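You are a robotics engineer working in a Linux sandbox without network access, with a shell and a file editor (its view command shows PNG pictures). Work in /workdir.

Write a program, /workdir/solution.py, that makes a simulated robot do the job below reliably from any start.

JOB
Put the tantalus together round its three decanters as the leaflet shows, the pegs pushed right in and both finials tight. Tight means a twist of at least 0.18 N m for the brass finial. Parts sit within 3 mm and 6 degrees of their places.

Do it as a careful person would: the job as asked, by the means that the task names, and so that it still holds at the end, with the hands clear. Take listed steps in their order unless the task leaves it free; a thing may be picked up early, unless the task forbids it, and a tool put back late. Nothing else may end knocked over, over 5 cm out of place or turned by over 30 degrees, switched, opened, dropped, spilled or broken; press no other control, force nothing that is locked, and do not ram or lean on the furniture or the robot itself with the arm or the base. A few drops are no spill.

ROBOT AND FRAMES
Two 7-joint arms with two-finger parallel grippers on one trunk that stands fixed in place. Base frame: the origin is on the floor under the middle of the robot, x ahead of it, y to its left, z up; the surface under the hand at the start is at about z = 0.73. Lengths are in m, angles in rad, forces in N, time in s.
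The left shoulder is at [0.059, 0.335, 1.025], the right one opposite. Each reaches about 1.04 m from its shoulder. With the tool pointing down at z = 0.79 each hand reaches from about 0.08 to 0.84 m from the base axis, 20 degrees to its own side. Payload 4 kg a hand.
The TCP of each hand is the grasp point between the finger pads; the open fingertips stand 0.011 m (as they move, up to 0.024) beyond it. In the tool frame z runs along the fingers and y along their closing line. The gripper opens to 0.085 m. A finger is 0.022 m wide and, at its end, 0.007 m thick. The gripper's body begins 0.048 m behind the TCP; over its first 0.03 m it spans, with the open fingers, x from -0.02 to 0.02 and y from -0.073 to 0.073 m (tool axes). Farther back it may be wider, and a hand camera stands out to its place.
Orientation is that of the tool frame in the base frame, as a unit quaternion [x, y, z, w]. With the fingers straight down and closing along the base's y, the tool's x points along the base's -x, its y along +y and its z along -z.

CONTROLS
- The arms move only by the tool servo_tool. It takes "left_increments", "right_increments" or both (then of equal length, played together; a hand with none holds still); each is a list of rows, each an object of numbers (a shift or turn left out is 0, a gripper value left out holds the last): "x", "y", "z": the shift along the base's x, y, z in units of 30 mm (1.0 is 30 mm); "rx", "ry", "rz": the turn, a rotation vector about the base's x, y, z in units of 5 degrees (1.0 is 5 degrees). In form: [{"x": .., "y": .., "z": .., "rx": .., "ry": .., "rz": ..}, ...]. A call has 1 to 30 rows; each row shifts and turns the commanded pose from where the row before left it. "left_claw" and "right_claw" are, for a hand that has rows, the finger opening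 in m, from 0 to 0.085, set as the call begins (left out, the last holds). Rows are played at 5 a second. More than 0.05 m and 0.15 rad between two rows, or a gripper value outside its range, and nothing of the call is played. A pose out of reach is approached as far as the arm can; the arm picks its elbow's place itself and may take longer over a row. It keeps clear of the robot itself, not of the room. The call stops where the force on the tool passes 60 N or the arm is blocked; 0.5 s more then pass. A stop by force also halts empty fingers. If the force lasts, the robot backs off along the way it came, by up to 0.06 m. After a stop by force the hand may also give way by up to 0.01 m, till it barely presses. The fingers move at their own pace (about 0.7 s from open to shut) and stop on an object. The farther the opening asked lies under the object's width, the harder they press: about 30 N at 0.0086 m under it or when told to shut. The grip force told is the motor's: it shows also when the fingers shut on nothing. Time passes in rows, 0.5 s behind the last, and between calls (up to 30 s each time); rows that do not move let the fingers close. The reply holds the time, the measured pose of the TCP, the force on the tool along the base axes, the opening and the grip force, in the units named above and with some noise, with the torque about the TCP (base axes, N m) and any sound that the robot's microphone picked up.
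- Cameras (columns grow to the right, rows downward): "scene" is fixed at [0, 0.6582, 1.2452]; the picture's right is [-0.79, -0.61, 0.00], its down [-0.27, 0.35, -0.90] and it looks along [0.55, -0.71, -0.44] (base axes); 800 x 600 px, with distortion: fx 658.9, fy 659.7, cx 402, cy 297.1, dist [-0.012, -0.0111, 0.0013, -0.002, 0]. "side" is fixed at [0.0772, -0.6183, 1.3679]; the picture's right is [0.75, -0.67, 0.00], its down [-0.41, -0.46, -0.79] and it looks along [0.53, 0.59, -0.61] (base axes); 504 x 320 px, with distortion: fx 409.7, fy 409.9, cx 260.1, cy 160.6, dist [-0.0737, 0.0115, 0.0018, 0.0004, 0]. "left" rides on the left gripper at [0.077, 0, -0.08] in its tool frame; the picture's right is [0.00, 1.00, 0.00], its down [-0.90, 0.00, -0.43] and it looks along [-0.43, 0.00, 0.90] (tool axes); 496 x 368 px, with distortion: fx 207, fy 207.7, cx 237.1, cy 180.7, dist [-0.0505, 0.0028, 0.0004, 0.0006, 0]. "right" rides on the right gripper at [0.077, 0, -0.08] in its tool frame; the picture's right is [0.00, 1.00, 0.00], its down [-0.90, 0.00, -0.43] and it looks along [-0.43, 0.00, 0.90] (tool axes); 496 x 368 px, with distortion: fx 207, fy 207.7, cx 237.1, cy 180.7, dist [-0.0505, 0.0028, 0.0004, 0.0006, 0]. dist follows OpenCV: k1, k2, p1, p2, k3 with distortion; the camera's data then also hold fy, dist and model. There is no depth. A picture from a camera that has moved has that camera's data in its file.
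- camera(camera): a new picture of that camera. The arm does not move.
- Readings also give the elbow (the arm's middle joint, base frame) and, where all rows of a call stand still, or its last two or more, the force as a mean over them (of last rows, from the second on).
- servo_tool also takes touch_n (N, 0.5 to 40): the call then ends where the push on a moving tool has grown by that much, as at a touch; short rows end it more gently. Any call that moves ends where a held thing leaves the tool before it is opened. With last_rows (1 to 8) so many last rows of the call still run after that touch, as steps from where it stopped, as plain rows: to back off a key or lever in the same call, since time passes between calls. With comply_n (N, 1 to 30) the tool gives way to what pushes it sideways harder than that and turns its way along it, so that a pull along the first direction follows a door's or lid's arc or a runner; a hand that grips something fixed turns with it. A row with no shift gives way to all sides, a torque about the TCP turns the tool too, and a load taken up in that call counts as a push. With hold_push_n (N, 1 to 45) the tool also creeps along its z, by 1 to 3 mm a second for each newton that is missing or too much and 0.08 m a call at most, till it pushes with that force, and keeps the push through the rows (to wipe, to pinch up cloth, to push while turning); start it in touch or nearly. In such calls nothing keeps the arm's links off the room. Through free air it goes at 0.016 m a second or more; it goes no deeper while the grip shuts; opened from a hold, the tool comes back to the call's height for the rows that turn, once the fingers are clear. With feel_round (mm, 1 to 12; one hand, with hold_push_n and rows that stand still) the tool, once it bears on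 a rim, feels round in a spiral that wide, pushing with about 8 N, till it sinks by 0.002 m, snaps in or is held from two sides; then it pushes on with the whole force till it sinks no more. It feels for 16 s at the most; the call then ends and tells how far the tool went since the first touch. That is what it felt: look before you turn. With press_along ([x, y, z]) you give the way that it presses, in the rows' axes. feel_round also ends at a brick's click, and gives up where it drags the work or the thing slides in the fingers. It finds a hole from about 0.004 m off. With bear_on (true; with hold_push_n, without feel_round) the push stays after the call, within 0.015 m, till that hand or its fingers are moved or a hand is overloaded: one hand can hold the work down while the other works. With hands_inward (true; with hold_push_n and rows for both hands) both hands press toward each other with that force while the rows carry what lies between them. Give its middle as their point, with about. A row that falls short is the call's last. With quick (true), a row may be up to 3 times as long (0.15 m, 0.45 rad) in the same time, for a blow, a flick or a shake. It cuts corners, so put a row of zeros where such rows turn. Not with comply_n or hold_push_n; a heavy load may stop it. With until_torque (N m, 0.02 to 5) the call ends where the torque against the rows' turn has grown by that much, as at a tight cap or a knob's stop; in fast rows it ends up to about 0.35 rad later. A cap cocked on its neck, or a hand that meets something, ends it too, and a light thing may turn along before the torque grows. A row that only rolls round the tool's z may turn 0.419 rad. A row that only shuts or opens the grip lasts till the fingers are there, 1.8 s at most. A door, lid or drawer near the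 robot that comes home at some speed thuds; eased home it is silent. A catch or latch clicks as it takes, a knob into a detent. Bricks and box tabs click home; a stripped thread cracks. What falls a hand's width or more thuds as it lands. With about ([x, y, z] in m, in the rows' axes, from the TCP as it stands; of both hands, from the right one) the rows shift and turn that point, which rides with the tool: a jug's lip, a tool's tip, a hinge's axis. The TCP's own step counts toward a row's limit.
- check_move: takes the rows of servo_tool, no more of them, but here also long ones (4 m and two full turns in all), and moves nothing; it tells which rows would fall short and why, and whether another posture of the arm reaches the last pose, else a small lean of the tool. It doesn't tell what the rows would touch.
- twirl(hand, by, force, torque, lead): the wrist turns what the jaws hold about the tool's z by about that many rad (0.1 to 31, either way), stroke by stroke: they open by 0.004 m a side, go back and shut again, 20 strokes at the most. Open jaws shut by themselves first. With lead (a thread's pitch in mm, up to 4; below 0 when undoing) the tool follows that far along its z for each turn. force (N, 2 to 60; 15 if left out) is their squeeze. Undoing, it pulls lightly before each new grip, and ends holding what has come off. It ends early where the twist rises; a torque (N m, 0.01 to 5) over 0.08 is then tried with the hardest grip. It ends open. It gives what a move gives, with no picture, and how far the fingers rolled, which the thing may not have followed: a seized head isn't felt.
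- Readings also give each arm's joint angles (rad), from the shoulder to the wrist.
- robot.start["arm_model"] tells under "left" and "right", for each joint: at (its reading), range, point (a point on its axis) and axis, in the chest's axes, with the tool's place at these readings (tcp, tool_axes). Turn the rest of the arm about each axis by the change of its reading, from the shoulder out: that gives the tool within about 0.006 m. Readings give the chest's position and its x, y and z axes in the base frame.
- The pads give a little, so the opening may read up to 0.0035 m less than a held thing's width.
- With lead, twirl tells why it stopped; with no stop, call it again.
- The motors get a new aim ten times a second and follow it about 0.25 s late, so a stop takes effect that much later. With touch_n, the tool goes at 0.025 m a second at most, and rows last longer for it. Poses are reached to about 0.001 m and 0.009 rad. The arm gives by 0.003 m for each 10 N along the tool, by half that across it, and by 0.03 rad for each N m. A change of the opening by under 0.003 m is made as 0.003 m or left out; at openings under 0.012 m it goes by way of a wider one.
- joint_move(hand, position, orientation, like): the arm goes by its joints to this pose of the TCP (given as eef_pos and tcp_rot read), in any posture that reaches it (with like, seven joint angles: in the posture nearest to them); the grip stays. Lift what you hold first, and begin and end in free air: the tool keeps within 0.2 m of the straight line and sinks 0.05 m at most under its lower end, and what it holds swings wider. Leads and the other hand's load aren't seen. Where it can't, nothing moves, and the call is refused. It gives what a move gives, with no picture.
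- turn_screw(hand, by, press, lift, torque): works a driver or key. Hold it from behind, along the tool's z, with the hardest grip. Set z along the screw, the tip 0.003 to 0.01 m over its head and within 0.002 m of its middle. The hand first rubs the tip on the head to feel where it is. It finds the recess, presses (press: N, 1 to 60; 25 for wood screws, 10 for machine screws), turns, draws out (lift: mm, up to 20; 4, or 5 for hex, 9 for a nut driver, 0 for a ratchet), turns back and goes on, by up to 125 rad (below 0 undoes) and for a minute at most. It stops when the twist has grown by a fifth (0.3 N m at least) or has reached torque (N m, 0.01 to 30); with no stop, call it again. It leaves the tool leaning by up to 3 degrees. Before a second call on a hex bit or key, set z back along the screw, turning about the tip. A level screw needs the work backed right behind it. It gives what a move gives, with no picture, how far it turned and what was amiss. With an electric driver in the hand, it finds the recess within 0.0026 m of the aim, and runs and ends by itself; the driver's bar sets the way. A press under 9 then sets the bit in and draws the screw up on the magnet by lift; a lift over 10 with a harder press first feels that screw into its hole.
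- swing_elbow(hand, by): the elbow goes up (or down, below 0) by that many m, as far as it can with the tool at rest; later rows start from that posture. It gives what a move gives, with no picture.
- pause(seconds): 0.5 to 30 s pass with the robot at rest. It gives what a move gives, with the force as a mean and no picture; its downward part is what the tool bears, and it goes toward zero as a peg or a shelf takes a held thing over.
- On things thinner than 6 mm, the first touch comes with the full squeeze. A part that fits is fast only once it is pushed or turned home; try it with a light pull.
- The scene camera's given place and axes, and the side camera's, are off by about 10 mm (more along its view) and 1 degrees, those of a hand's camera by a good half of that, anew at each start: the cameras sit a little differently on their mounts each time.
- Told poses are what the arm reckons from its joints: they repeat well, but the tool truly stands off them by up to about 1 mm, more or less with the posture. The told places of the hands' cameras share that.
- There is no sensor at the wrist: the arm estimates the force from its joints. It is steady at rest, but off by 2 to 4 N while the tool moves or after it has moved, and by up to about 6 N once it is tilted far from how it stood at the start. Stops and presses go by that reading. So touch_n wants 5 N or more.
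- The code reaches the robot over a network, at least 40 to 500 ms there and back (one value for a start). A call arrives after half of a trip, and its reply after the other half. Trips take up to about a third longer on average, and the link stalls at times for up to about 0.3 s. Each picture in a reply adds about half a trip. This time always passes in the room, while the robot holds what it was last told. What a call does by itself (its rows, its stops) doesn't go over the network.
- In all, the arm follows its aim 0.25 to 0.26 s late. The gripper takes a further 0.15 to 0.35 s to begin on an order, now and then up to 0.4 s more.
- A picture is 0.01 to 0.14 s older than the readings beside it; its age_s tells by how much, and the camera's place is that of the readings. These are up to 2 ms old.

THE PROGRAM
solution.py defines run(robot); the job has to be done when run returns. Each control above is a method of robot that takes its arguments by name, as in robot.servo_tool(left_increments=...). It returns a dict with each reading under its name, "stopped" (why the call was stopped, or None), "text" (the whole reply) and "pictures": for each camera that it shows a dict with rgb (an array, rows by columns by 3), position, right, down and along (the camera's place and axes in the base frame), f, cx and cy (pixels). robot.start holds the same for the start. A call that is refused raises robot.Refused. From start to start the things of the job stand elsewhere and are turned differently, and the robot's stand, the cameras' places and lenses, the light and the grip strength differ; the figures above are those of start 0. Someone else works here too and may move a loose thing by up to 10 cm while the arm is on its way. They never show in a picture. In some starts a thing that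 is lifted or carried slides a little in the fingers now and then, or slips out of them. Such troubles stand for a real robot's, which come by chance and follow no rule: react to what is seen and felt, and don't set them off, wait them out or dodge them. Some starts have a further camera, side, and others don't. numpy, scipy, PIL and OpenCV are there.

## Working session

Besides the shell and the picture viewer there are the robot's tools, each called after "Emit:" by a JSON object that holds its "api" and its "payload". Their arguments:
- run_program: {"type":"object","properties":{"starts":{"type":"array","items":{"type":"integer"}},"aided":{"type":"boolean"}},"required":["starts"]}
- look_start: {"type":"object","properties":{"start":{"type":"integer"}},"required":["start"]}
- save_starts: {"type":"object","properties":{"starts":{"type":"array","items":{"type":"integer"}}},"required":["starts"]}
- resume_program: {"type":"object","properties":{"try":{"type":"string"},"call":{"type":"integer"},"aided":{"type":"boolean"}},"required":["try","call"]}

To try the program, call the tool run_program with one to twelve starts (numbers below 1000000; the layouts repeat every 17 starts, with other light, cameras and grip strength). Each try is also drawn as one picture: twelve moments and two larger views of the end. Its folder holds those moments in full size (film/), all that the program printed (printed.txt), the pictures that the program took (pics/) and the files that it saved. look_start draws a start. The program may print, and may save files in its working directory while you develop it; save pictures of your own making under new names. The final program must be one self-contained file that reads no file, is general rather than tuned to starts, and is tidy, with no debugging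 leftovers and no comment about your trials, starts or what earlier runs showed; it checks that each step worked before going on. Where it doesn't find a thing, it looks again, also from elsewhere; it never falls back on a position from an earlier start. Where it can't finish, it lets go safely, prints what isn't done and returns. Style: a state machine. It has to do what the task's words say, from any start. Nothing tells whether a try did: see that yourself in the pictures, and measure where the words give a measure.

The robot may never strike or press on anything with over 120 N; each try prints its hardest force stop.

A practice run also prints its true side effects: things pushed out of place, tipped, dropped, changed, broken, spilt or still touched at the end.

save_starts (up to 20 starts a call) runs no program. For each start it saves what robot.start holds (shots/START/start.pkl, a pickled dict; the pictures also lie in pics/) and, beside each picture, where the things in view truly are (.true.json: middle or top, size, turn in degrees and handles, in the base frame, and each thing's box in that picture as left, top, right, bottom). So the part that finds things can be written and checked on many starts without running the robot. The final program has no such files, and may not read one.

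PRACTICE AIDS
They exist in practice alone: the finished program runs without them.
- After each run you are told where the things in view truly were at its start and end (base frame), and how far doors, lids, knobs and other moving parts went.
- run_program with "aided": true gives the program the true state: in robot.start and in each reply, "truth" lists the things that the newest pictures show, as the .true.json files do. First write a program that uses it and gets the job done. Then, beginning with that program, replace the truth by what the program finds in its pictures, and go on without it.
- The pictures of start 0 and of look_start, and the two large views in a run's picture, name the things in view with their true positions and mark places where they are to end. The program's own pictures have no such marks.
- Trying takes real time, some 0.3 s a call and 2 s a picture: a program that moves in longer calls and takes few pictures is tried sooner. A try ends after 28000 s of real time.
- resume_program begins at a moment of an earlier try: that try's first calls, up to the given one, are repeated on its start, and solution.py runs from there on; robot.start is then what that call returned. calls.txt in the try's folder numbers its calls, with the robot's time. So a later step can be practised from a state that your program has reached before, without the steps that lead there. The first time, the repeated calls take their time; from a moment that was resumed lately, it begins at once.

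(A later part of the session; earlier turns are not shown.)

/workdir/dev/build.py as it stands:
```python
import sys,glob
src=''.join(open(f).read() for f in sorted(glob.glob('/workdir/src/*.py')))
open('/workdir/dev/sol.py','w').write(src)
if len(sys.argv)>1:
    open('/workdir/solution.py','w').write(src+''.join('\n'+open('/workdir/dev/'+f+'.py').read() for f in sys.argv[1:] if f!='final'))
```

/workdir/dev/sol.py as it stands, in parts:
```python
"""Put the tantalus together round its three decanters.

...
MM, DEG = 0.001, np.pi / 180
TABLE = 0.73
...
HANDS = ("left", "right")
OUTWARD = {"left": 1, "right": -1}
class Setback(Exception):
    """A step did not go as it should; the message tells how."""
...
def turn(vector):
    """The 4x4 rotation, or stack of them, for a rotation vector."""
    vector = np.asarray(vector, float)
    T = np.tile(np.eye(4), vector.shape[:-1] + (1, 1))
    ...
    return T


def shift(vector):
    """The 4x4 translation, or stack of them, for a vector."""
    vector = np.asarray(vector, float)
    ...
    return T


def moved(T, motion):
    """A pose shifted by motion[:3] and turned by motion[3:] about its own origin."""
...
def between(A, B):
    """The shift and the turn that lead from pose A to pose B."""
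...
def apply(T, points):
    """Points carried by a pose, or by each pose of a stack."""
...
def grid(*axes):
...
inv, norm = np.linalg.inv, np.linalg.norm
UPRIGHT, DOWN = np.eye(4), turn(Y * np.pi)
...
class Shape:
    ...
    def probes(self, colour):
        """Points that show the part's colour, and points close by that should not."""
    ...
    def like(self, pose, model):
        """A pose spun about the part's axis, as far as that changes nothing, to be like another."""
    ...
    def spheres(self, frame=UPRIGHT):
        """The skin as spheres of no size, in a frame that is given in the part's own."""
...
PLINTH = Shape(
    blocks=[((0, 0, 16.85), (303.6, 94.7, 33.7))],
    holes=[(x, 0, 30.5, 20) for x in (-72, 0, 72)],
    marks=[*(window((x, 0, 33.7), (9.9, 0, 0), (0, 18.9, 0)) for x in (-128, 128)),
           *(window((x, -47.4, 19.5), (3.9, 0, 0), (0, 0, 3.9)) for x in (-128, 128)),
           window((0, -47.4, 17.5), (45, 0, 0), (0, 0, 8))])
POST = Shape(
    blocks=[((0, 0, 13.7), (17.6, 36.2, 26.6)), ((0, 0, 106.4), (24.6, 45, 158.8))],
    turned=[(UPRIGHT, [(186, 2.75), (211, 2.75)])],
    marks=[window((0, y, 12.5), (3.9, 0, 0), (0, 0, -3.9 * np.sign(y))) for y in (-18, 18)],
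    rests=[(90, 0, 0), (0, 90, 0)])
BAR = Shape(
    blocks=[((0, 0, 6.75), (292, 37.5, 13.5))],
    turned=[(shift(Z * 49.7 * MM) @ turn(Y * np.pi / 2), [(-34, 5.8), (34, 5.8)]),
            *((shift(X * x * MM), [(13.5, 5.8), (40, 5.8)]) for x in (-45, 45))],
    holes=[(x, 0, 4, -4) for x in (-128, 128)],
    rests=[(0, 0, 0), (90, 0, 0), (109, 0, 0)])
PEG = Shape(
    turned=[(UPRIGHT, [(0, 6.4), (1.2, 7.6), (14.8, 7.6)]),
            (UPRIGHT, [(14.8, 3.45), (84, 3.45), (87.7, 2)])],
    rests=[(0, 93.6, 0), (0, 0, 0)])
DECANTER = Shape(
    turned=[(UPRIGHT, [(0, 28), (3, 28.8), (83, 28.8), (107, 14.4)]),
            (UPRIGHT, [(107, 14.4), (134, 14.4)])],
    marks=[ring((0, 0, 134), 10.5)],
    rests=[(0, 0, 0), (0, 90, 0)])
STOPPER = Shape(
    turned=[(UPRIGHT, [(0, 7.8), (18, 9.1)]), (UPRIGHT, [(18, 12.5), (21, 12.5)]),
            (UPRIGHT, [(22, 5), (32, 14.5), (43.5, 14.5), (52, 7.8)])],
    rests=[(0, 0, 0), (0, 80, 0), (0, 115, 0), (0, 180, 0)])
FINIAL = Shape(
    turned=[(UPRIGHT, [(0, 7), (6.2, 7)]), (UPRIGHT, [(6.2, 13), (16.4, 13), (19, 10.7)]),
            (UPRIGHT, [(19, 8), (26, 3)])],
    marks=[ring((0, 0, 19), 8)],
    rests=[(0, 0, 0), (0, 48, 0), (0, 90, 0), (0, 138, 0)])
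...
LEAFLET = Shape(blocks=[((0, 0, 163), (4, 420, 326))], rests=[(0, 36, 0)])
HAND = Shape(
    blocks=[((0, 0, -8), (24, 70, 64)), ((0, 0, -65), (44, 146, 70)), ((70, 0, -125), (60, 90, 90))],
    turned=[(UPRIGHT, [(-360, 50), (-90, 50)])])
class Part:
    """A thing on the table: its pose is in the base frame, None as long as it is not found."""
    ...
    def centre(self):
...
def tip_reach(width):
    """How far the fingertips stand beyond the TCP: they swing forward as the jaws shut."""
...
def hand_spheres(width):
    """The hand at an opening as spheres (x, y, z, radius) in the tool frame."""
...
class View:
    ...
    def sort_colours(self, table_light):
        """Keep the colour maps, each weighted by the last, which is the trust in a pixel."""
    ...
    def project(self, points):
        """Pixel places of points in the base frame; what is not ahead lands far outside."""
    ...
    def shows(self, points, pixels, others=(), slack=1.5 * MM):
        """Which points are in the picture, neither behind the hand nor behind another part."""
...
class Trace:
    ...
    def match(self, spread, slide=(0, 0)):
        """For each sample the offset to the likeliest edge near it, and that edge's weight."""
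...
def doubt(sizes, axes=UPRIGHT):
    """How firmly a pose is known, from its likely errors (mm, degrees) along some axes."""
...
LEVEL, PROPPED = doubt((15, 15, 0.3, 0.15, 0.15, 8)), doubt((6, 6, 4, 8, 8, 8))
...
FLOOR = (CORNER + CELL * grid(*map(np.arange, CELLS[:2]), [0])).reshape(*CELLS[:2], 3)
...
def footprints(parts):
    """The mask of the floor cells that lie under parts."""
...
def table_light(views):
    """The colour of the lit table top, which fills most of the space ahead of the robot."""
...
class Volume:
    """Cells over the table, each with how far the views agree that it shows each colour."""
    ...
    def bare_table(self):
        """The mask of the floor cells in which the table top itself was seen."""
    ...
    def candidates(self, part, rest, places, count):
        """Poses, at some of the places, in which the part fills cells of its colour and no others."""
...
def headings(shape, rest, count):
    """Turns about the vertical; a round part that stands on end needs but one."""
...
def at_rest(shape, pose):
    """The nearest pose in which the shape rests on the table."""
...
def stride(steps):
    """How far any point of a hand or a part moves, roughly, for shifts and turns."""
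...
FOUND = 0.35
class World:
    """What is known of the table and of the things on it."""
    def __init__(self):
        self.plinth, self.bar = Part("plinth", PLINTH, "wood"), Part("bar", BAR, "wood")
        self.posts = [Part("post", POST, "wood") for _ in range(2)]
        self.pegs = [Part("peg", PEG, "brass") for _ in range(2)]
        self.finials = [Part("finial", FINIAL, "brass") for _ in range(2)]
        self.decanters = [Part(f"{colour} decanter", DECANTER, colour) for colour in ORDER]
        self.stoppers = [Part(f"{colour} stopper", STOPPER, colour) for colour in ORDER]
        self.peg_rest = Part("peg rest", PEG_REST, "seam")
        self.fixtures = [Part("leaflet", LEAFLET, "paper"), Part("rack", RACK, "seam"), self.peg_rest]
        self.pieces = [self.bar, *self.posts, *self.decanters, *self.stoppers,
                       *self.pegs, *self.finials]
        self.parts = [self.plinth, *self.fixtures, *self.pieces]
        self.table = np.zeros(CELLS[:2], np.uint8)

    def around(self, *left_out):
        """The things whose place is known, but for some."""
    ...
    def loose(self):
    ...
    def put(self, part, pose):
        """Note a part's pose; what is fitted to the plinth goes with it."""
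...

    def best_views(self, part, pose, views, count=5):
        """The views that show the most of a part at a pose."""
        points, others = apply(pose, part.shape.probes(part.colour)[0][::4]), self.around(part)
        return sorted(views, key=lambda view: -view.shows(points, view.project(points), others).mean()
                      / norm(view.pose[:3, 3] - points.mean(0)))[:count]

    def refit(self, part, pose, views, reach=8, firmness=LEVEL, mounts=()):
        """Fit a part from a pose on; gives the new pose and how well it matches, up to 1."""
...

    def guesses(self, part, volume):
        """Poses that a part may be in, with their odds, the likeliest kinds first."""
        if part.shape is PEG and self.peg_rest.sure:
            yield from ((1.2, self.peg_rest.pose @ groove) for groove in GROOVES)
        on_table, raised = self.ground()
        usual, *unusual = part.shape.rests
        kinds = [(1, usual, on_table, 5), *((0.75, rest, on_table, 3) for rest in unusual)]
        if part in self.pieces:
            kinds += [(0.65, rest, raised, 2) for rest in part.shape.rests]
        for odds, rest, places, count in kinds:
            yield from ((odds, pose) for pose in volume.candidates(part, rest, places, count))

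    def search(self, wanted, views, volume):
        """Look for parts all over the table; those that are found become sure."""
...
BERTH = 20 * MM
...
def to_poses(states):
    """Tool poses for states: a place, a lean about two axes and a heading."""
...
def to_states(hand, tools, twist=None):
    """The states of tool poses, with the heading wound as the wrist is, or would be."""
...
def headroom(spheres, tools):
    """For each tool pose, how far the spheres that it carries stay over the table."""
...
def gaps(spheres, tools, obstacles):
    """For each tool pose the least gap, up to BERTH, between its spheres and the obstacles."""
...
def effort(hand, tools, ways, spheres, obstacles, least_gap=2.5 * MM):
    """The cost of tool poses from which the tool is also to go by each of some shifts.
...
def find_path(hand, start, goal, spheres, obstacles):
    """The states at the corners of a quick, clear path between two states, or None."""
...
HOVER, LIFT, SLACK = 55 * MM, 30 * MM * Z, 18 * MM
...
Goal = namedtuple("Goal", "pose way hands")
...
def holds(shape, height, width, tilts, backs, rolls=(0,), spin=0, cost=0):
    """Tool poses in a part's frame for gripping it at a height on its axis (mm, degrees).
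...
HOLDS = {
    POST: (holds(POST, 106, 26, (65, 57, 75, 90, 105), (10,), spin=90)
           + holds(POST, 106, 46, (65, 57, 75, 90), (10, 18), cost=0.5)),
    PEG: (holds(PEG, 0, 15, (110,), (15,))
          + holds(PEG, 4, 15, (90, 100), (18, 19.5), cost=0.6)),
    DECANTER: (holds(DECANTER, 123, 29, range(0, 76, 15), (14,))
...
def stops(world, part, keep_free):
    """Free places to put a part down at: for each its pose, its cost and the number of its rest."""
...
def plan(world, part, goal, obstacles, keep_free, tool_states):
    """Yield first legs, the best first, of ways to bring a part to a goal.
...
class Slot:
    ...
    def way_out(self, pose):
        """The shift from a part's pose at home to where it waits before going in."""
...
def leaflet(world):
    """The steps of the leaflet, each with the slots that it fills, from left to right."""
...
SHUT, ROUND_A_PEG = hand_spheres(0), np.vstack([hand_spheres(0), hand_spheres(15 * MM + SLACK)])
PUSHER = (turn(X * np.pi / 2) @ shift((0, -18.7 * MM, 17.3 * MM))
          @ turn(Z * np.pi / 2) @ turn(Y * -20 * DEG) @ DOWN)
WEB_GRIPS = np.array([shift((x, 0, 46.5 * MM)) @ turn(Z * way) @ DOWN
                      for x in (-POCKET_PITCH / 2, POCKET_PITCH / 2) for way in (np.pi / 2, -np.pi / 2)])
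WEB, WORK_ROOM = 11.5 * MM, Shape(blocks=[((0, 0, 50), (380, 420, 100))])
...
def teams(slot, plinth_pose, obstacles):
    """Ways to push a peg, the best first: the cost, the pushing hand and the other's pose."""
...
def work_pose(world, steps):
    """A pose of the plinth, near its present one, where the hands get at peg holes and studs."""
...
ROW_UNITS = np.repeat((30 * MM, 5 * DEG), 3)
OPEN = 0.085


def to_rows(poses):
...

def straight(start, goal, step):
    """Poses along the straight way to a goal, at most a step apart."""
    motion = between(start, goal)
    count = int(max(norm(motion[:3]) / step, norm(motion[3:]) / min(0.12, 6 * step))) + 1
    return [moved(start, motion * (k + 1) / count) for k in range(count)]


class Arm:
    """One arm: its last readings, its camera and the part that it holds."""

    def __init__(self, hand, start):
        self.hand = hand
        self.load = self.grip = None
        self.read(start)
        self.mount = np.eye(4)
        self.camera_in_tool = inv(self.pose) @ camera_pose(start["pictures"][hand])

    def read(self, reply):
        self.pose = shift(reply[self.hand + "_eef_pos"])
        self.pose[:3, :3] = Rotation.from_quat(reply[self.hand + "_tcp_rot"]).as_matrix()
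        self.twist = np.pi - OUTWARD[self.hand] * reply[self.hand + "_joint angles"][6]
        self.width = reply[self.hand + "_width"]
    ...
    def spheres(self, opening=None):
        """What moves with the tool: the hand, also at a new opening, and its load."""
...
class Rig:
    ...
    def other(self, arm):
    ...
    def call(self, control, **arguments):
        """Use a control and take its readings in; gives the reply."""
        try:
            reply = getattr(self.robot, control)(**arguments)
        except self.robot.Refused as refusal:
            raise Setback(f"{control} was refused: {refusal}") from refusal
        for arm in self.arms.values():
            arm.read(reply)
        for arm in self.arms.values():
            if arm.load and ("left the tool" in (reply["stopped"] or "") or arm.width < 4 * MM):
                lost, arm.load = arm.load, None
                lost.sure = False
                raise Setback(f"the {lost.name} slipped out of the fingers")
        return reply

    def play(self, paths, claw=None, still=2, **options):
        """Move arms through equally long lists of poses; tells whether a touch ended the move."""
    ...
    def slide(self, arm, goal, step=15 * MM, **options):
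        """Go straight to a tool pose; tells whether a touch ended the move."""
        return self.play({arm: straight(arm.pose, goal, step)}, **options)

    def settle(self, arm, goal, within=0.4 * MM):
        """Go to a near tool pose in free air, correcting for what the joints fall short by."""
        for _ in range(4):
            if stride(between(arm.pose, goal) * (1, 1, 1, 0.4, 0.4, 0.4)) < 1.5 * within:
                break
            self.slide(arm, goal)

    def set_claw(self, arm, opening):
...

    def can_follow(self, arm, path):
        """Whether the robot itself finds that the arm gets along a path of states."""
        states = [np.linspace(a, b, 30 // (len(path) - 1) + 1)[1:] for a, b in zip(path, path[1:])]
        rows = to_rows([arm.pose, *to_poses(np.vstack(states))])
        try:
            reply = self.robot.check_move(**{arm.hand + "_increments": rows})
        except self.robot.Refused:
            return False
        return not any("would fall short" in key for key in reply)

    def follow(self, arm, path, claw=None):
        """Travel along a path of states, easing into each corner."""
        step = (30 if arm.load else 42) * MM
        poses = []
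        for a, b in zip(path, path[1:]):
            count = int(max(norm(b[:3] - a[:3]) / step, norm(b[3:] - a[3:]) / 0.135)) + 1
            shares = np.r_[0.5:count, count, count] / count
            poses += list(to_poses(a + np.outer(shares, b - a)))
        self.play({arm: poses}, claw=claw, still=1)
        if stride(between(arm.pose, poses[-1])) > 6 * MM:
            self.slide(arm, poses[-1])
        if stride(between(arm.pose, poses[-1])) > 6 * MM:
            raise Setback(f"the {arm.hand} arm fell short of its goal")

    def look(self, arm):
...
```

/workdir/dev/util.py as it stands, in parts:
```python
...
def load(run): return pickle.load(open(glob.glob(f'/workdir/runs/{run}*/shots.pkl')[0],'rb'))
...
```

```bash
cd /workdir && python3 - <<'EOF'
p='/workdir/src/f_robot.py'; s=open(p).read()
s=s.replace('''        self.load = self.grip = None
''','''        self.load = self.grip = self.way_back = None
''')
s=s.replace('''    """One arm: its last readings, its camera and the part that it holds."""
''','''    """One arm: its last readings, its camera and the part that it holds.

    grip is the tool's pose in the frame of the load. While the hand is in among things,
    way_back holds the free pose that it came from.
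    """
''')
s=s.replace('''                lost, arm.load = arm.load, None
                lost.sure = False
''','''                lost, arm.load, arm.load.sure = arm.load, None, False
'''.replace("lost, arm.load, arm.load.sure = arm.load, None, False","lost, arm.load = arm.load, None\n                lost.sure = False"))
a=s.index("    def can_follow("); b=s.index("    def follow(")
s=s[:a]+'''    def can_follow(self, arm, path):
        """Whether the robot itself finds that the arm gets along a path of states."""
        lengths = stride(np.diff(path, axis=0)) + 1e-6
        counts = 1 + ((30 - len(lengths)) * lengths / lengths.sum()).astype(int)
        states = [np.linspace(a, b, n + 1)[1:] for a, b, n in zip(path, path[1:], counts)]
        rows = to_rows([arm.pose, *to_poses(np.vstack(states))])
        try:
            reply = self.robot.check_move(**{arm.hand + "_increments": rows})
        except self.robot.Refused:
            return False
        return not any("would fall short" in key for key in reply)

'''+s[b:]
s=s.replace('''def straight(start, goal, step):
    """Poses along the straight way to a goal, at most a step apart."""
    motion = between(start, goal)
    count = int(max(norm(motion[:3]) / step, norm(motion[3:]) / min(0.12, 6 * step))) + 1
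    return [moved(start, motion * (k + 1) / count) for k in range(count)]
''','''def straight(start, goal, count):
    """Evenly spaced poses along the straight way to a goal."""
    motion = between(start, goal)
    return [moved(start, motion * (k + 1) / count) for k in range(count)]


def backed(tool, by=HOVER):
    """A tool pose drawn back along the fingers."""
    return tool @ shift(-Z * by)
''')
s=s.replace('''        return self.play({arm: straight(arm.pose, goal, step)}, **options)
''','''        motion = between(arm.pose, goal)
        count = int(max(norm(motion[:3]) / step, norm(motion[3:]) / min(0.12, 6 * step))) + 1
        return self.play({arm: straight(arm.pose, goal, count)}, **options)
''')
s=s.replace('''    def settle(self, arm, goal, within=0.4 * MM):
        """Go to a near tool pose in free air, correcting for what the joints fall short by."""
        for _ in range(4):
            if stride(between(arm.pose, goal) * (1, 1, 1, 0.4, 0.4, 0.4)) < 1.5 * within:
                break
            self.slide(arm, goal)
''','''    def settle(self, arm, goal):
        """Go to a near tool pose in free air, correcting for what the joints fall short by."""
        for _ in range(4):
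            if stride(between(arm.pose, goal) * (1, 1, 1, 0.4, 0.4, 0.4)) < 0.6 * MM:
                break
            self.slide(arm, goal)

    def creep(self, arm, goal, what):
        """Go straight and slowly to a tool pose where nothing should be met."""
        if self.slide(arm, goal, 5 * MM, touch_n=10):
            raise Setback(f"the {arm.hand} hand met something on its way to the {what}")

    def lower(self, arm, goal):
        """Go down toward a tool pose, and a little beyond, until the load bears; then ease off."""
        free = arm.force[2]
        if not self.slide(arm, goal, 4 * MM, touch_n=7):
            self.slide(arm, shift(-6 * MM * Z) @ goal, 2 * MM, touch_n=7)
        self.play({arm: []}, still=3)
        if arm.force[2] - free > 5:
            self.slide(arm, shift(Z * GIVE_ALONG * (arm.force[2] - free - 3)) @ arm.pose)

    def push(self, arm, ahead, distance, limit, stay=None):
        """Push step by step, by a distance or up to a force, and ease off again.

        The hand that is to stay backs the work and keeps its place. Gives how far the push
        went, and whether the force ended it.
        """
        starts = {each: each.pose for each in (arm, stay) if each}
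        free, step = arm.force, (6 if stay else 2.5) * MM

        def gone():
            moves = [between(start, each.pose)[:3] @ ahead for each, start in starts.items()]
            return moves[0] - sum(moves[1:])

        def force():
            return (free - arm.force) @ ahead

        def advance(by):
            goals = {**starts, arm: shift(ahead * (gone() + by)) @ starts[arm]}
            self.play({each: straight(each.pose, goal, 3) for each, goal in goals.items()}, still=3)

        for _ in range(45):
            if gone() > distance - MM or force() > limit:
                break
            advance(min(step, distance - gone() + 1.5 * MM))
        result = gone(), force() > limit
        for _ in range(15):
            if force() > 4:
                advance(-step * min(1, force() / 8))
        return result
''')
s=s.replace('''OPEN = 0.085
''','''OPEN, GIVE_ALONG = 85 * MM, 0.25 * MM
''')
open(p,'w').write(s)
p='/workdir/src/c_search.py'; s=open(p).read()
s=s.replace('''    def guesses(self''','''    def follow_up(self, part, views, near=LEVEL, far=LEVEL):
        """Fit a part where it is thought to be or, if that matches clearly better, farther off."""
        close = self.refit(part, part.pose, views, 3, near)
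        wide = self.refit(part, self.refit(part, part.pose, views, 16, far)[0], views, 3, far)
        pose, quality = wide if wide[1] > close[1] + 0.08 else close
        return part.shape.like(pose, part.pose), quality

    def reorient(self, part, views):
        """Try every way in which a part can lie where it was found, and keep the best match."""
        height = max(0, apply(part.pose, part.shape.skin)[:, 2].min() - TABLE)
        place = shift([*part.centre[:2], TABLE + height * (height > 4 * MM)])
        fits = [self.refit(part, part.pose, views)]
        for rest in part.shape.rests if part.shape in (STOPPER, FINIAL) else ():
            fits += [self.refit(part, place @ heading @ rest, views) for heading in headings(part.shape, rest, 8)]
        pose = max(fits, key=lambda fit: fit[1])[0]
        level = self.refit(part, pose, views, 4)
        propped = self.refit(part, self.refit(part, pose, views, 6, PROPPED)[0], views, 4, PROPPED)
        part.pose, quality = propped if propped[1] > level[1] + 0.1 else level
        part.sure = quality > FOUND

    def guesses(self''')
s=s.replace('''    def best_views(self, part, pose, views, count=5):
        """The views that show the most of a part at a pose."""
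        points, others = apply(pose, part.shape.probes(part.colour)[0][::4]), self.around(part)
        return sorted(views, key=lambda view: -view.shows(points, view.project(points), others).mean()
                      / norm(view.pose[:3, 3] - points.mean(0)))[:count]
''','''    def best_views(self, part, pose, views):
        """The five views that show a part at a pose best, of those that show a good deal of it."""
        points, others = apply(pose, part.shape.probes(part.colour)[0][::4]), self.around(part)
        shown = {view: view.shows(points, view.project(points), others).mean() for view in views}
        return sorted((view for view in views if shown[view] > 0.15),
                      key=lambda view: -shown[view] / norm(view.pose[:3, 3] - points.mean(0)))[:5]
''')
open(p,'w').write(s)
EOF
cat > src/g_skills.py <<'EOF'


# ---------------------------------------------------------------- skills

HIGH_VIEWS = ((0.45, 0.15, 10), (0.62, 0.22, 20), (0.5, 0.38, 90),
              (0.55, 0.05, 90), (0.5, 0.18, 180), (0.52, 0.17, 260))
HELD, SLID = (0.6, 0.3, 0.6, 0.3, 0.5, 0.3), (5, 0.4, 5, 0.5, 6, 0.5)
SEATED, AMISS = (1.2, 1.2, 1.5, 0.7, 0.7, 1.5), (3, 3, 8, 3, 3, 3)
STANDING = (1.5, 1.5, 0.2, 0.6, 0.6, 1)
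NUDGES = np.array([(0, 0), (0, 0), (1.3, 0), (-1.3, 0), (0, 1.3), (0, -1.3),
                   (1.8, 1.8), (-1.8, -1.8), (1.8, -1.8), (-1.8, 1.8)]) * MM


def tool_at(hand, x, y, z, heading):
    """The pose of a tool that points down, with y and the heading counted outward."""
    return to_poses(np.array([x, OUTWARD[hand] * y, z, 0, 0, OUTWARD[hand] * heading * DEG]))


class Worker(Rig):
    """What the robot can do with the things on the table: look, take, put down and fit."""

    def __init__(self, robot):
        super().__init__(robot)
        self.world, self.lights, self.keep_free = World(), {}, []

    # ---- getting about

    def obstacles(self, arm, *left_out):
        return self.world.around(arm.load, *left_out) + [Part("hand", HAND, pose=self.other(arm).pose)]

    def try_travel(self, arm, tool, claw=None):
        """Go to a tool pose by a clear path; tells whether there is one."""
        path = find_path(arm.hand, arm.state, to_states(arm.hand, tool), arm.spheres(claw), self.obstacles(arm))
        if path is None or not self.can_follow(arm, path):
            return False
        self.follow(arm, path, claw)
        return True

    def travel(self, arm, tool, claw=None):
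        if not self.try_travel(arm, tool, claw):
            raise Setback(f"there is no clear path for the {arm.hand} hand")

    def park(self, arm):
        """Take an arm out of the other's way."""
        parked = tool_at(arm.hand, 0.3, 0.42, 1.05, 70)
        if stride(between(arm.pose, parked)) < 20 * MM or self.try_travel(arm, parked):
            return
        for heading in (180, 100, 260):
            if self.try_travel(arm, tool_at(arm.hand, 0.42, 0.25, 1.08, heading)):
                break
        else:
            self.creep(arm, shift(LIFT) @ backed(arm.pose, 10 * MM), "free air")
        self.travel(arm, parked)

    def approach(self, tools, opening, left_out=(), hands=HANDS, costs=0, hover=HOVER):
        """Hover before the handiest of some tool poses; gives the arm and the pose, or Nones."""
        options = []
        for arm in (self.arms[hand] for hand in hands):
            total = costs + 0.4 * stride(to_states(arm.hand, tools) - arm.state) + effort(
                arm.hand, tools, [-hover * tools[:, :3, 2]], hand_spheres(opening), self.world.around(*left_out))
            options += [(total[k], arm, tools[k]) for k in np.flatnonzero(np.isfinite(total))]
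        for _, arm, tool in sorted(options, key=lambda option: option[0])[:8]:
            self.park(self.other(arm))
            if self.try_travel(arm, backed(tool, hover), opening):
                return arm, tool
        return None, None

    def withdraw(self, arm):
        """Leave the things by the way that the hand came."""
        self.slide(arm, arm.way_back)
        arm.way_back = None

    # ---- looking

    def see(self, arm):
        view = self.look(arm)
        view.sort_colours(self.lights[arm.hand])
        return view

    def look_over(self, arm, attempt):
        """Pictures of the table from high up; each further attempt looks from elsewhere."""
        self.park(self.other(arm))
        views, other_way = [], np.sin(2.0 * attempt) * np.array([-0.05, 0.08, 25])
        for x, y, heading in HIGH_VIEWS + other_way:
            if any(self.try_travel(arm, tool_at(arm.hand, x, y, z, heading), OPEN) for z in (1.02, 1.07)):
                views.append(self.look(arm))
        if not views:
            raise Setback(f"the {arm.hand} hand gets nowhere to look")
        if arm.hand not in self.lights:
            self.lights[arm.hand] = table_light(views)
        for view in views:
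            view.sort_colours(self.lights[arm.hand])
        return views

    def look_round(self, point, distance, hands=HANDS):
        """Pictures of a point from four sides, with the tool a distance from it or more."""
        views = []
        for side in range(4):
            heading, lean, across, farther = grid(90 * side + np.array([-30, 0, 30]), (0, -25, 25),
                                                  (0, -25, 25), (0, 0.05, 0.11)).T
            states = np.c_[np.tile(point, (len(lean), 1)), np.c_[across, lean, heading] * DEG]
            tools = to_poses(states) @ shift(np.outer(distance + farther, -Z))
            costs = 10 * farther + (abs(across) + abs(lean + 10)) / 80
            clear = gaps(hand_spheres(OPEN), tools, self.world.around()) > 0.9 * BERTH
            arm, _ = self.approach(tools[clear], OPEN, (), hands, costs[clear], 0)
            if arm:
                views.append(self.see(arm))
        return views

    def spot(self, part, views):
        """Note where a part, or the plinth, lies now."""
        pose, quality = self.world.follow_up(part, views)
        if quality < FOUND:
            part.sure = False
            raise Setback(f"the {part.name} is not where it was")
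        self.world.put(part, pose)

    def track(self, arm, view):
        """Note how the load sits in the fingers now."""
        pose, quality = self.world.follow_up(arm.load, [view], doubt(HELD, arm.pose), doubt(SLID, arm.pose))
        if quality > FOUND:
            arm.load.pose, arm.grip = pose, inv(pose) @ arm.pose

    def locate(self, slot, views):
        """Note where the plinth and what bears a slot stand; gives the slot's place."""
        self.spot(self.world.plinth, views)
        for part in (host.part for host in slot.hosts):
            pose, quality = self.world.refit(part, part.pose, views, 3, doubt(STANDING))
            if quality > FOUND:
                part.pose = pose
        return slot.place(self.world.plinth.pose)

    def inspect(self, slot, views):
        """Look how a part sits in its slot; gives how far it stands out, endless if it is awry."""
        part, home = slot.part, self.locate(slot, views)
        pose, quality = self.world.follow_up(part, views, doubt(SEATED, home), doubt(AMISS, home))
        if quality < FOUND:
            part.sure, part.slot = False, None
            raise Setback(f"the {part.name} is not in its place")
        part.pose = pose
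        off = between(UPRIGHT, inv(part.shape.like(home, pose)) @ pose)
        awry = norm(off[:2]) > 4 * MM + 0.05 * abs(off[2]) or norm(off[3:]) > 7 * DEG
        return np.inf if awry else off[2] * np.sign(slot.depth)

    # ---- taking and leaving

    def take(self, arm, part, leg):
        """Grip a part as a leg says, wherever the camera then shows it to be, and lift it."""
        hold = inv(part.pose) @ leg.take
        self.travel(arm, backed(leg.take), leg.width + SLACK)
        for _ in range(3):
            self.spot(part, [self.see(arm)])
            error = stride(between(arm.pose, backed(part.pose @ hold)))
            if stride(between(leg.take, part.pose @ hold)) > 15 * MM:
                raise Setback(f"the {part.name} has been moved")
            self.settle(arm, backed(part.pose @ hold))
            if error < 4 * MM:
                break
        arm.way_back = arm.pose
        self.creep(arm, part.pose @ hold, part.name)
        self.spot(part, [self.see(arm)])
        if stride(between(arm.pose, part.pose @ hold)) > 6 * MM:
            raise Setback(f"the {part.name} has been moved")
        self.settle(arm, part.pose @ hold)
        self.set_claw(arm, 0)
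        if abs(arm.width - leg.width) > 4 * MM:
            self.set_claw(arm, leg.width + SLACK)
            part.sure = False
            raise Setback(f"the fingers did not get the {part.name}")
        left_over = between(UPRIGHT, inv(part.pose @ hold) @ arm.pose) * (1, 0, 1, 0, 1, 0)
        arm.load, arm.grip, arm.way_back = part, hold @ moved(UPRIGHT, left_over), shift(LIFT) @ arm.pose
        self.withdraw(arm)

    def let_go(self, arm):
        """Open the fingers and draw them back."""
        arm.load, arm.way_back = None, backed(arm.pose)
        self.set_claw(arm, arm.width + 0.7 * SLACK)
        self.withdraw(arm)

    def put_down(self, arm, pose):
        """Set the load down on the table, from where it hangs over its place."""
        part = arm.load
        self.track(arm, self.see(arm))
        tool = part.shape.like(pose, part.pose) @ arm.grip
        arm.way_back = shift(LIFT) @ tool
        self.settle(arm, arm.way_back)
        self.lower(arm, tool)
        self.let_go(arm)
        part.pose = at_rest(part.shape, part.pose)
        self.spot(part, [self.see(arm)])

    def put_anywhere(self, arm):
        """Set the load down at the handiest free place."""
        part, options = arm.load, []
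        for pose, cost, _ in stops(self.world, part, self.keep_free):
            poses = pose @ part.shape.spins
            tools = shift(2 * MM * Z) @ poses @ arm.grip
            costs = cost + 0.6 * stride(to_states(arm.hand, tools) - arm.state) + effort(
                arm.hand, tools, [LIFT], hand_spheres(arm.width + SLACK), self.obstacles(arm))
            options += [(costs[k], poses[k]) for k in np.argsort(costs)[:2] if np.isfinite(costs[k])]
        for _, pose in sorted(options, key=lambda option: option[0])[:12]:
            if self.try_travel(arm, shift(LIFT) @ pose @ arm.grip):
                return self.put_down(arm, pose)
        raise Setback(f"there is no place to put the {part.name} down")

    def can_carry(self, arm, part, leg, way):
        """Whether there are clear paths, within the arm's reach, for all of a leg."""
        take, leave = (to_states(arm.hand, tool) for tool in (leg.take, leg.leave))
        hover, lifted, before = (state + np.r_[by, 0, 0, 0] for state, by in (
            (take, -HOVER * leg.take[:3, 2]), (take, LIFT), (leave, way)))
        laden = np.vstack([hand_spheres(leg.width), part.shape.spheres(inv(part.pose) @ leg.take)])
        there = find_path(arm.hand, arm.state, hover, arm.spheres(leg.width + SLACK), self.obstacles(arm))
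        if there is None:
            return False
        onward = find_path(arm.hand, lifted, before, laden, self.obstacles(arm, part))
        return onward is not None and self.can_follow(arm, np.array([*there, take, *onward, leave]))

    def bring(self, part, goal=None, waiting=()):
        """Do the next move toward a goal, or set a part aside.

        Gives the arm if it now holds the part before the goal. waiting lists the parts for
        which this one is being taken out of the way.
        """
        world, states = self.world, [arm.state for arm in self.arms.values()]
        for leg in itertools.islice(plan(world, part, goal, world.around(part), self.keep_free, states), 30):
            arm, way = self.arms[leg.hand], goal.way if leg.stop is None else LIFT
            self.park(self.other(arm))
            if self.can_carry(arm, part, leg, way):
                pose = leg.leave @ inv(leg.take) @ part.pose
                self.take(arm, part, leg)
                self.travel(arm, shift(way) @ pose @ arm.grip)
                return arm if leg.stop is None else self.put_down(arm, pose)
        fixed = world.around(part, *(other for other in world.loose() if other not in waiting))
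        for leg in itertools.islice(plan(world, part, goal, fixed, self.keep_free, states), 10):
            tools = np.array([leg.take, backed(leg.take), leg.leave, backed(leg.leave)])
            if len(waiting) < 3 and self.clear_away(hand_spheres(leg.width + SLACK), tools, (*waiting, part)):
                return None
        raise Setback(f"the hands don't get at the {part.name}")

    def clear_away(self, spheres, tools, waiting=()):
        """Move the loose part that is most in the way of spheres; tells whether there is one."""
        near = {part: gaps(spheres, tools, [part]).min() for part in self.world.loose() if part not in waiting}
        part = min(near, key=near.get, default=None)
        if part is None or near[part] > 8 * MM:
            return False
        self.bring(part, None, waiting)
        return True

    # ---- fitting

    def line_up(self, arm, slot, views):
        """Hold the load squarely before its slot; gives the tool's pose for the load at home."""
        for _ in range(4):
            views.append(self.see(arm))
            self.track(arm, views[-1])
            home = self.locate(slot, views)
            tool = arm.load.shape.like(home, arm.load.pose) @ arm.grip
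            before = shift(slot.way_out(home)) @ tool
            error = stride(between(arm.pose, before))
            if error > 12 * MM:
                self.travel(arm, before)
                views.clear()
            self.settle(arm, before)
            if error < 1.5 * MM:
                break
        arm.way_back = arm.pose
        return tool

    def look_along(self, arm):
        """Pictures from either side of the hand's place, along the load, and back to that place."""
        start, views = arm.pose, []
        along = arm.load.pose[:3, 0] * np.sign(arm.load.pose[:3, 0] @ start[:3, 0])
        for by in (-0.07, 0.1):
            if self.try_travel(arm, shift(along * by + (-0.045, 0, 0.02)) @ start):
                views.append(self.see(arm))
        self.travel(arm, start)
        return views

    def insert(self, arm, slot):
        """Lower the load into its slot until it bears, trying again where it meets the rim."""
        part = arm.load
        views = self.look_along(arm) if len(slot.hosts) == 2 else []
        for nudge in NUDGES:
            tool = shift(self.world.plinth.pose[:3, :2] @ nudge) @ self.line_up(arm, slot, views)
            self.settle(arm, shift(Z * (slot.depth + 5 * MM)) @ tool)
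            self.lower(arm, shift(Z * slot.short) @ tool)
            self.track(arm, self.see(arm))
            out = part.pose[2, 3] - slot.place(self.world.plinth.pose)[2, 3]
            if out < min(slot.short + 3 * MM, (slot.short + slot.depth) / 2):
                return
            self.slide(arm, shift(LIFT * (slot.depth + slot.lead - out) / LIFT[2]) @ arm.pose)
            views.clear()
        raise Setback(f"the {part.name} does not go in")

    def feed(self, arm, stay, slot):
        """Push the peg in the fingers most of the way into its hole, against the other hand."""
        for nudge in NUDGES:
            tool = self.line_up(arm, slot, [])
            home = slot.place(self.world.plinth.pose)
            ahead = home[:3, 2]
            self.settle(arm, shift(slot.way_out(home) + home[:3, :2] @ nudge) @ tool)
            gone, _ = self.push(arm, ahead, 12 * MM - slot.lead, 14, stay)
            if gone > 6 * MM - slot.lead:
                arm.load.slot, arm.load, arm.way_back = slot, None, None
                gone, _ = self.push(arm, ahead, slot.short - slot.depth - slot.lead - gone, 21, stay)
                slot.part.pose = arm.pose @ inv(arm.grip)
                return self.let_go(arm)
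            self.withdraw(arm)
        raise Setback("the peg does not go in")

    def back_up(self, stay, tools):
        """Set a shut hand against the back of the plinth, in one of some tool poses."""
        back = self.world.plinth.pose[:3, 1]
        for tool in tools[:10]:
            behind = shift(10 * MM * back) @ tool
            if self.try_travel(stay, backed(behind), 0):
                stay.way_back = backed(behind)
                self.creep(stay, behind, "back of the plinth")
                return self.creep(stay, shift(-1.5 * MM * back) @ tool, "back of the plinth")
        raise Setback("the other hand does not get behind the plinth")

    def drive_home(self, arm, stay, slot):
        """Push a peg that sticks out with the shut fingertips; tells whether it is then home."""
        out = self.inspect(slot, [self.see(arm)])
        for limit in (28, 38):
            home = slot.place(self.world.plinth.pose)
            if np.isinf(out):
                raise Setback("the peg is askew in its hole")
            tool = shift(-home[:3, 2] * (out + 5 * MM)) @ home @ PUSHER
            arm.way_back = backed(tool)
            self.slide(arm, arm.way_back, claw=0)
            self.creep(arm, tool, "peg")
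            self.settle(arm, tool)
            _, stalled = self.push(arm, home[:3, 2], out + 12 * MM, limit, stay)
            self.slide(arm, shift(-5 * MM * home[:3, 2]) @ arm.pose)
            self.withdraw(arm)
            self.set_claw(arm, 40 * MM)
            before, slot.part.pose = out, slot.place(self.world.plinth.pose)
            out = self.inspect(slot, [self.see(arm)])
            if stalled and out < 1.5 * MM:
                return True
        return False
EOF
cat > src/h_job.py <<'EOF'


# ---------------------------------------------------------------- the job

TWIST, THREAD_PITCH = 0.25, 1.0
MOST_SETBACKS, MOST_ROUNDS = 7, 30


class Job(Worker):
    """The state machine: each state does one piece of work and names the state that follows."""

    def __init__(self, robot):
        super().__init__(robot)
        self.steps = leaflet(self.world)
        self.rounds, self.setbacks = Counter(), Counter()

    def run(self):
        state = "survey"
        while state != "end":
            self.rounds[state] += 1
            try:
                state = getattr(self, state)()
            except Setback as setback:
                print(f"{state}: {setback}")
                self.setbacks[state] += 1
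                state = "recover" if self.setbacks[state] <= MOST_SETBACKS else "give_up"
            if self.rounds[state] > MOST_ROUNDS:
                state = "give_up"

    # ---- states

    def survey(self):
        """Look over the table, first from high up and then closer, and find what is not known."""
        world, first = self.world, self.rounds["survey"] == 1
        views = [view for arm in self.arms.values() for view in self.look_over(arm, self.rounds["survey"] - 1)]
        volume = Volume(views)
        world.table |= volume.bare_table()
        mounts = [arm.mount for arm in self.arms.values()] if world.plinth.pose is None else []
        self.find_plinth(views, volume, mounts)
        self.verify(views)
        lost = [part for part in world.parts if not part.sure]
        world.search([part for part in lost if part.shape in (LEAFLET, BAR, POST, DECANTER)], views, volume)
        if first or any(not part.sure for part in lost):
            for hand in HANDS[::-1]:
                views += self.look_round(world.plinth.centre - 0.04 * X, 0.13, [hand])
            world.put(world.plinth, world.refit(world.plinth, world.plinth.pose, views, 6, mounts=mounts)[0])
            self.verify(views)
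            world.search([part for part in world.parts if not part.sure], views, Volume(views))
        for part in lost:
            if part.sure and part in world.pieces and not (first and self.lies_as_usual(part)):
                world.reorient(part, self.look_round(part.centre, 0.08) or views)
        world.table |= cv2.dilate(footprints(world.around(*world.fixtures)), np.ones((11, 11)))
        missing = [part.name for part in world.parts if not part.sure]
        if missing and (self.rounds["survey"] < 3 or not all(part.sure for part in world.pieces)):
            raise Setback("not found: " + ", ".join(missing))
        return "make_room"

    def make_room(self):
        """Take the bar from behind the plinth, where the work will shut it off."""
        world = self.world
        if not self.open_slots("pegs"):
            self.keep_free = []
            return "posts"
        self.keep_free = [Part("room to work", WORK_ROOM, pose=work_pose(world, self.steps))]
        if gaps(BAR.spheres(), world.bar.pose, self.keep_free) > 0:
            return "posts"
        self.bring(world.bar)
        return "make_room"

    def posts(self):
        return "posts" if self.stand_in_place("posts") else "move_plinth"

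    def move_plinth(self):
        """Slide the plinth to where nothing fixed is before the peg holes."""
        world, plinth = self.world, self.world.plinth
        goal = work_pose(world, self.steps) if self.open_slots("pegs") else plinth.pose
        if stride(between(plinth.pose, goal)) < MM:
            return "pegs"
        self.keep_free[0].pose = goal
        if self.clear_away(PLINTH.spheres(), np.array([plinth.pose, *straight(plinth.pose, goal, 6)])[1:]):
            return "move_plinth"
        arm, tool = self.approach(plinth.pose @ WEB_GRIPS, WEB + SLACK)
        if not arm:
            raise Setback("the hands don't get at the plinth")
        hold, arm.way_back = inv(plinth.pose) @ tool, arm.pose
        self.spot(plinth, [self.see(arm)])
        if stride(between(tool, plinth.pose @ hold)) > 10 * MM:
            raise Setback("the plinth has been moved")
        self.settle(arm, backed(plinth.pose @ hold))
        self.creep(arm, plinth.pose @ hold, "plinth")
        self.set_claw(arm, 0)
        try:
            self.slide(arm, goal @ hold, 4 * MM, touch_n=15)
        finally:
            world.put(plinth, at_rest(PLINTH, arm.pose @ inv(hold)))
        self.let_go(arm)
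        self.spot(plinth, [self.see(arm)])
        return "move_plinth"

    def pegs(self):
        """Push a peg right in, with the other hand behind the plinth."""
        world, plinth = self.world, self.world.plinth
        for slot in self.open_slots("pegs")[:1]:
            options = teams(slot, plinth.pose, world.around(plinth, slot.part))
            if not options:
                return self.clear_lane(slot)
            pushers = {pusher for _, pusher, _ in options}
            if slot.part:
                arm, _ = self.approach((slot.part.pose @ PUSHER)[None], 40 * MM, [slot.part], pushers)
                if not arm:
                    raise Setback("the hands don't get at the peg")
            else:
                arm = self.fetch(slot, pushers)
            if arm:
                self.locate(slot, [self.see(arm)])
                stay, options = self.other(arm), teams(slot, plinth.pose, world.around(plinth, slot.part, arm.load))
                self.back_up(stay, [tool for _, pusher, tool in options if pusher == arm.hand])
                if arm.load:
                    self.feed(arm, stay, slot)
                slot.done = self.drive_home(arm, stay, slot)
                self.slide(stay, shift(10 * MM * plinth.pose[:3, 1]) @ stay.pose)
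                self.withdraw(stay)
                if not slot.done:
                    raise Setback("the peg is not right in")
            return "pegs"
        self.keep_free = []
        return "decanters"

    def decanters(self):
        return "decanters" if self.stand_in_place("decanters") else "stoppers"

    def stoppers(self):
        """Push a stopper into its decanter: in the fingers and, if need be, with their tips."""
        for slot in self.open_slots("stoppers")[:1]:
            arm = self.press_on_top(slot) if slot.part else self.fetch(slot)
            if arm and arm.load:
                self.insert(arm, slot)
                arm.load.slot, arm.way_back = slot, None
                self.push(arm, -Z, slot.short + 4 * MM, 20)
                self.let_go(arm)
            if arm:
                slot.done = self.inspect(slot, [self.see(arm)]) < 2 * MM
            return "stoppers"
        return "bar"

    def bar(self):
        return "bar" if self.stand_in_place("bar") else "finials"

    def finials(self):
        """Start a finial on its stud, or twirl one that is started until it is tight."""
        for slot in self.open_slots("finials")[:1]:
            if slot.part:
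                self.tighten(slot)
            elif arm := self.fetch(slot):
                self.insert(arm, slot)
                arm.load.slot, arm.load, arm.way_back = slot, None, backed(arm.pose)
                self.call("twirl", hand=arm.hand, by=4.0, torque=TWIST, lead=THREAD_PITCH)
                self.withdraw(arm)
            return "finials"
        return "check"

    def check(self):
        """Look the whole over; what stands out of its place gets another push or turn."""
        world = self.world
        views = self.look_round(world.plinth.centre + 0.1 * Z, 0.2)
        self.spot(world.plinth, views)
        for step in ("pegs", "stoppers", "finials") if self.rounds["check"] == 1 else ():
            for slot in self.steps[step]:
                near = world.best_views(slot.part, slot.part.pose, views)
                if len(near) > 1:
                    slot.done = self.inspect(slot, near) < 3 * MM
        return "make_room" if any(map(self.open_slots, self.steps)) else "finish"

    def recover(self):
        """Get both hands free and empty, so that the work can go on from what is there."""
        arms = sorted(self.arms.values(), key=lambda arm: arm.load is not None)
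        for arm in arms:
            if arm.load and arm.load.slot:
                arm.load, arm.way_back = None, backed(arm.pose)
            if not arm.load and 4 * MM < arm.width:
                self.set_claw(arm, arm.width + 6 * MM)
        inside = {arm: straight(arm.pose, arm.way_back, 12) for arm in arms if arm.way_back is not None}
        for arm in inside:
            arm.way_back = None
        if inside:
            self.play(inside)
        for arm in arms:
            if arm.load:
                self.put_anywhere(arm)
            self.park(arm)
        return "make_room" if all(part.sure for part in self.world.parts) else "survey"

    def give_up(self):
        """Let go safely, as far as that can be done, and tell what is left."""
        try:
            self.recover()
        except Setback as setback:
            print(f"giving up: {setback}")
            for arm in self.arms.values():
                self.set_down_here(arm)
        left = [f"{len(slots)} of the {step}" for step in self.steps if (slots := self.open_slots(step))]
        print("Not done: " + ", ".join(left) if left else "All parts are in, but could not be checked.")
        return "end"

    def finish(self):
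        for arm in self.arms.values():
            self.park(arm)
        print("The tantalus is together.")
        return "end"

    # ---- pieces of work

    def open_slots(self, step):
        """The slots of a step that are still to do: the begun ones, then those with the nearest parts."""
        def farness(slot):
            return min((part.centre[0] for part in slot.parts if part.sure), default=0) - bool(slot.part)

        return sorted((slot for slot in self.steps[step] if not slot.done), key=farness)

    def find_plinth(self, views, volume, mounts):
        """Find the plinth; the first time, that also shows how the cameras sit on the hands."""
        world, plinth = self.world, self.world.plinth
        poses = volume.candidates(plinth, PLINTH.rests[0], FLOOR.reshape(-1, 3), 1)
        for pose in ([] if mounts else [plinth.pose]) + poses:
            pose, quality = world.refit(plinth, PLINTH.like(pose, turn(-Z * np.pi / 2)), views, 12, mounts=mounts)
            if quality > 0.55:
                return world.put(plinth, pose)
        for mount in mounts:
            mount[:] = UPRIGHT
        raise Setback("the plinth is not found")

    def verify(self, views):
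        """Bring the places of the loose parts up to date; those that are gone become unsure."""
        for part in self.world.loose():
            near = self.world.best_views(part, part.pose, views)
            if len(near) > 1:
                part.pose, quality = self.world.refit(part, part.pose, near, 6)
                part.sure = quality > FOUND

    @staticmethod
    def lies_as_usual(part):
        return part.shape is PEG or abs(part.pose[2, :3] - part.shape.rests[0][2, :3])[2] < 0.1

    def fetch(self, slot, hands=HANDS):
        """Do the next move toward filling a slot; gives the arm if it holds the part before it."""
        home = slot.place(self.world.plinth.pose)
        part = min((part for part in slot.parts if not part.slot),
                   key=lambda part: norm(part.centre - home[:3, 3]))
        stop_short = home[:3, 2] * min(slot.short, 0)
        return self.bring(part, Goal(shift(stop_short) @ home, slot.way_out(home) - stop_short, hands))

    def stand_in_place(self, step):
        """Work on the next part of a step that only has to be set in; tells whether there is one."""
        for slot in self.open_slots(step)[:1]:
            if arm := self.fetch(slot):
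                self.insert(arm, slot)
                part, arm.load.slot = arm.load, slot
                self.let_go(arm)
                slot.done = self.inspect(slot, [self.see(arm)]) < 2.5 * MM
                if not slot.done:
                    part.slot = None
                    raise Setback(f"the {part.name} does not sit right")
                home = part.shape.like(self.world.plinth.pose @ slot.pose, part.pose)
                part.pose = shift((part.pose - home)[:3, 3] * (1, 1, 0)) @ home
            return True
        return False

    def clear_lane(self, slot):
        """Move a loose part that keeps the hands from a peg hole, or else the plinth."""
        world, pose = self.world, self.world.plinth.pose
        options = teams(slot, pose, world.around(world.plinth, slot.part, *world.loose()))
        if not options:
            return "move_plinth"
        home, backstop = pose @ slot.pose, shift(10 * MM * pose[:3, 1]) @ options[0][2]
        lane = shift(np.outer((0, 0.5, 1), slot.way_out(home))) @ home @ PUSHER
        if not (self.clear_away(ROUND_A_PEG, lane) or self.clear_away(
                SHUT, np.array([options[0][2], backstop, backed(backstop, HOVER / 2), backed(backstop)]))):
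            raise Setback("the way to the peg hole can't be cleared")
        return "pegs"

    def press_on_top(self, slot):
        """Press a stopper down with the shut fingertips; gives the arm."""
        part = slot.part
        top = apply(part.pose, Z * (STOPPER.high[2] + tip_reach(0) + 6 * MM))[0]
        arm, tool = self.approach(shift(top) @ STOPPER.spins @ DOWN, 0, [part])
        if not arm:
            raise Setback(f"the hands don't get at the {part.name}")
        arm.way_back = arm.pose
        self.creep(arm, tool, part.name)
        self.push(arm, -Z, slot.depth + 8 * MM, 40)
        self.withdraw(arm)
        self.set_claw(arm, 45 * MM)
        part.pose = slot.place(self.world.plinth.pose)
        return arm

    def tighten(self, slot):
        """Grip a finial afresh over its stud and twirl it until the twist is reached."""
        part, grip = slot.part, min(HOLDS[FINIAL], key=lambda hold: hold.cost)
        arm, tool = self.approach(shift(part.pose[:3, 3]) @ FINIAL.spins @ grip.pose, grip.width + SLACK, [part])
        if not arm:
            raise Setback("the hands don't get at the finial")
        if self.inspect(slot, [self.see(arm)]) > slot.depth - 2 * MM:
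            part.slot = None
            raise Setback("the finial is not on its stud")
        tool[:3, 3] = part.pose[:3, 3] + grip.pose[:3, 3]
        arm.way_back = backed(tool)
        self.settle(arm, arm.way_back)
        self.creep(arm, tool, part.name)
        self.settle(arm, tool)
        for _ in range(5):
            stopped = self.call("twirl", hand=arm.hand, by=12.0, torque=TWIST, lead=THREAD_PITCH)["stopped"]
            if stopped:
                break
        part.pose = shift(Z * (arm.pose[2, 3] - tool[2, 3])) @ part.pose
        self.let_go(arm)
        slot.done = self.inspect(slot, [self.see(arm)]) < 2 * MM and "torque asked" in (stopped or "")
        if not slot.done:
            raise Setback("the finial is not tight")

    def set_down_here(self, arm):
        """As a last resort, lower the load onto whatever is under it and leave it there."""
        try:
            if arm.load:
                self.lower(arm, shift(Z * -headroom(arm.spheres(), arm.pose)) @ arm.pose)
                self.let_go(arm)
        except Setback as setback:
            print(f"giving up: {setback}")


def run(robot):
    Job(robot).run()
EOF
python3 dev/build.py && python3 -c "
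import sys; sys.path.insert(0,'dev'); import sol" && wc -l dev/sol.py
```

```text
2075 dev/sol.py
```

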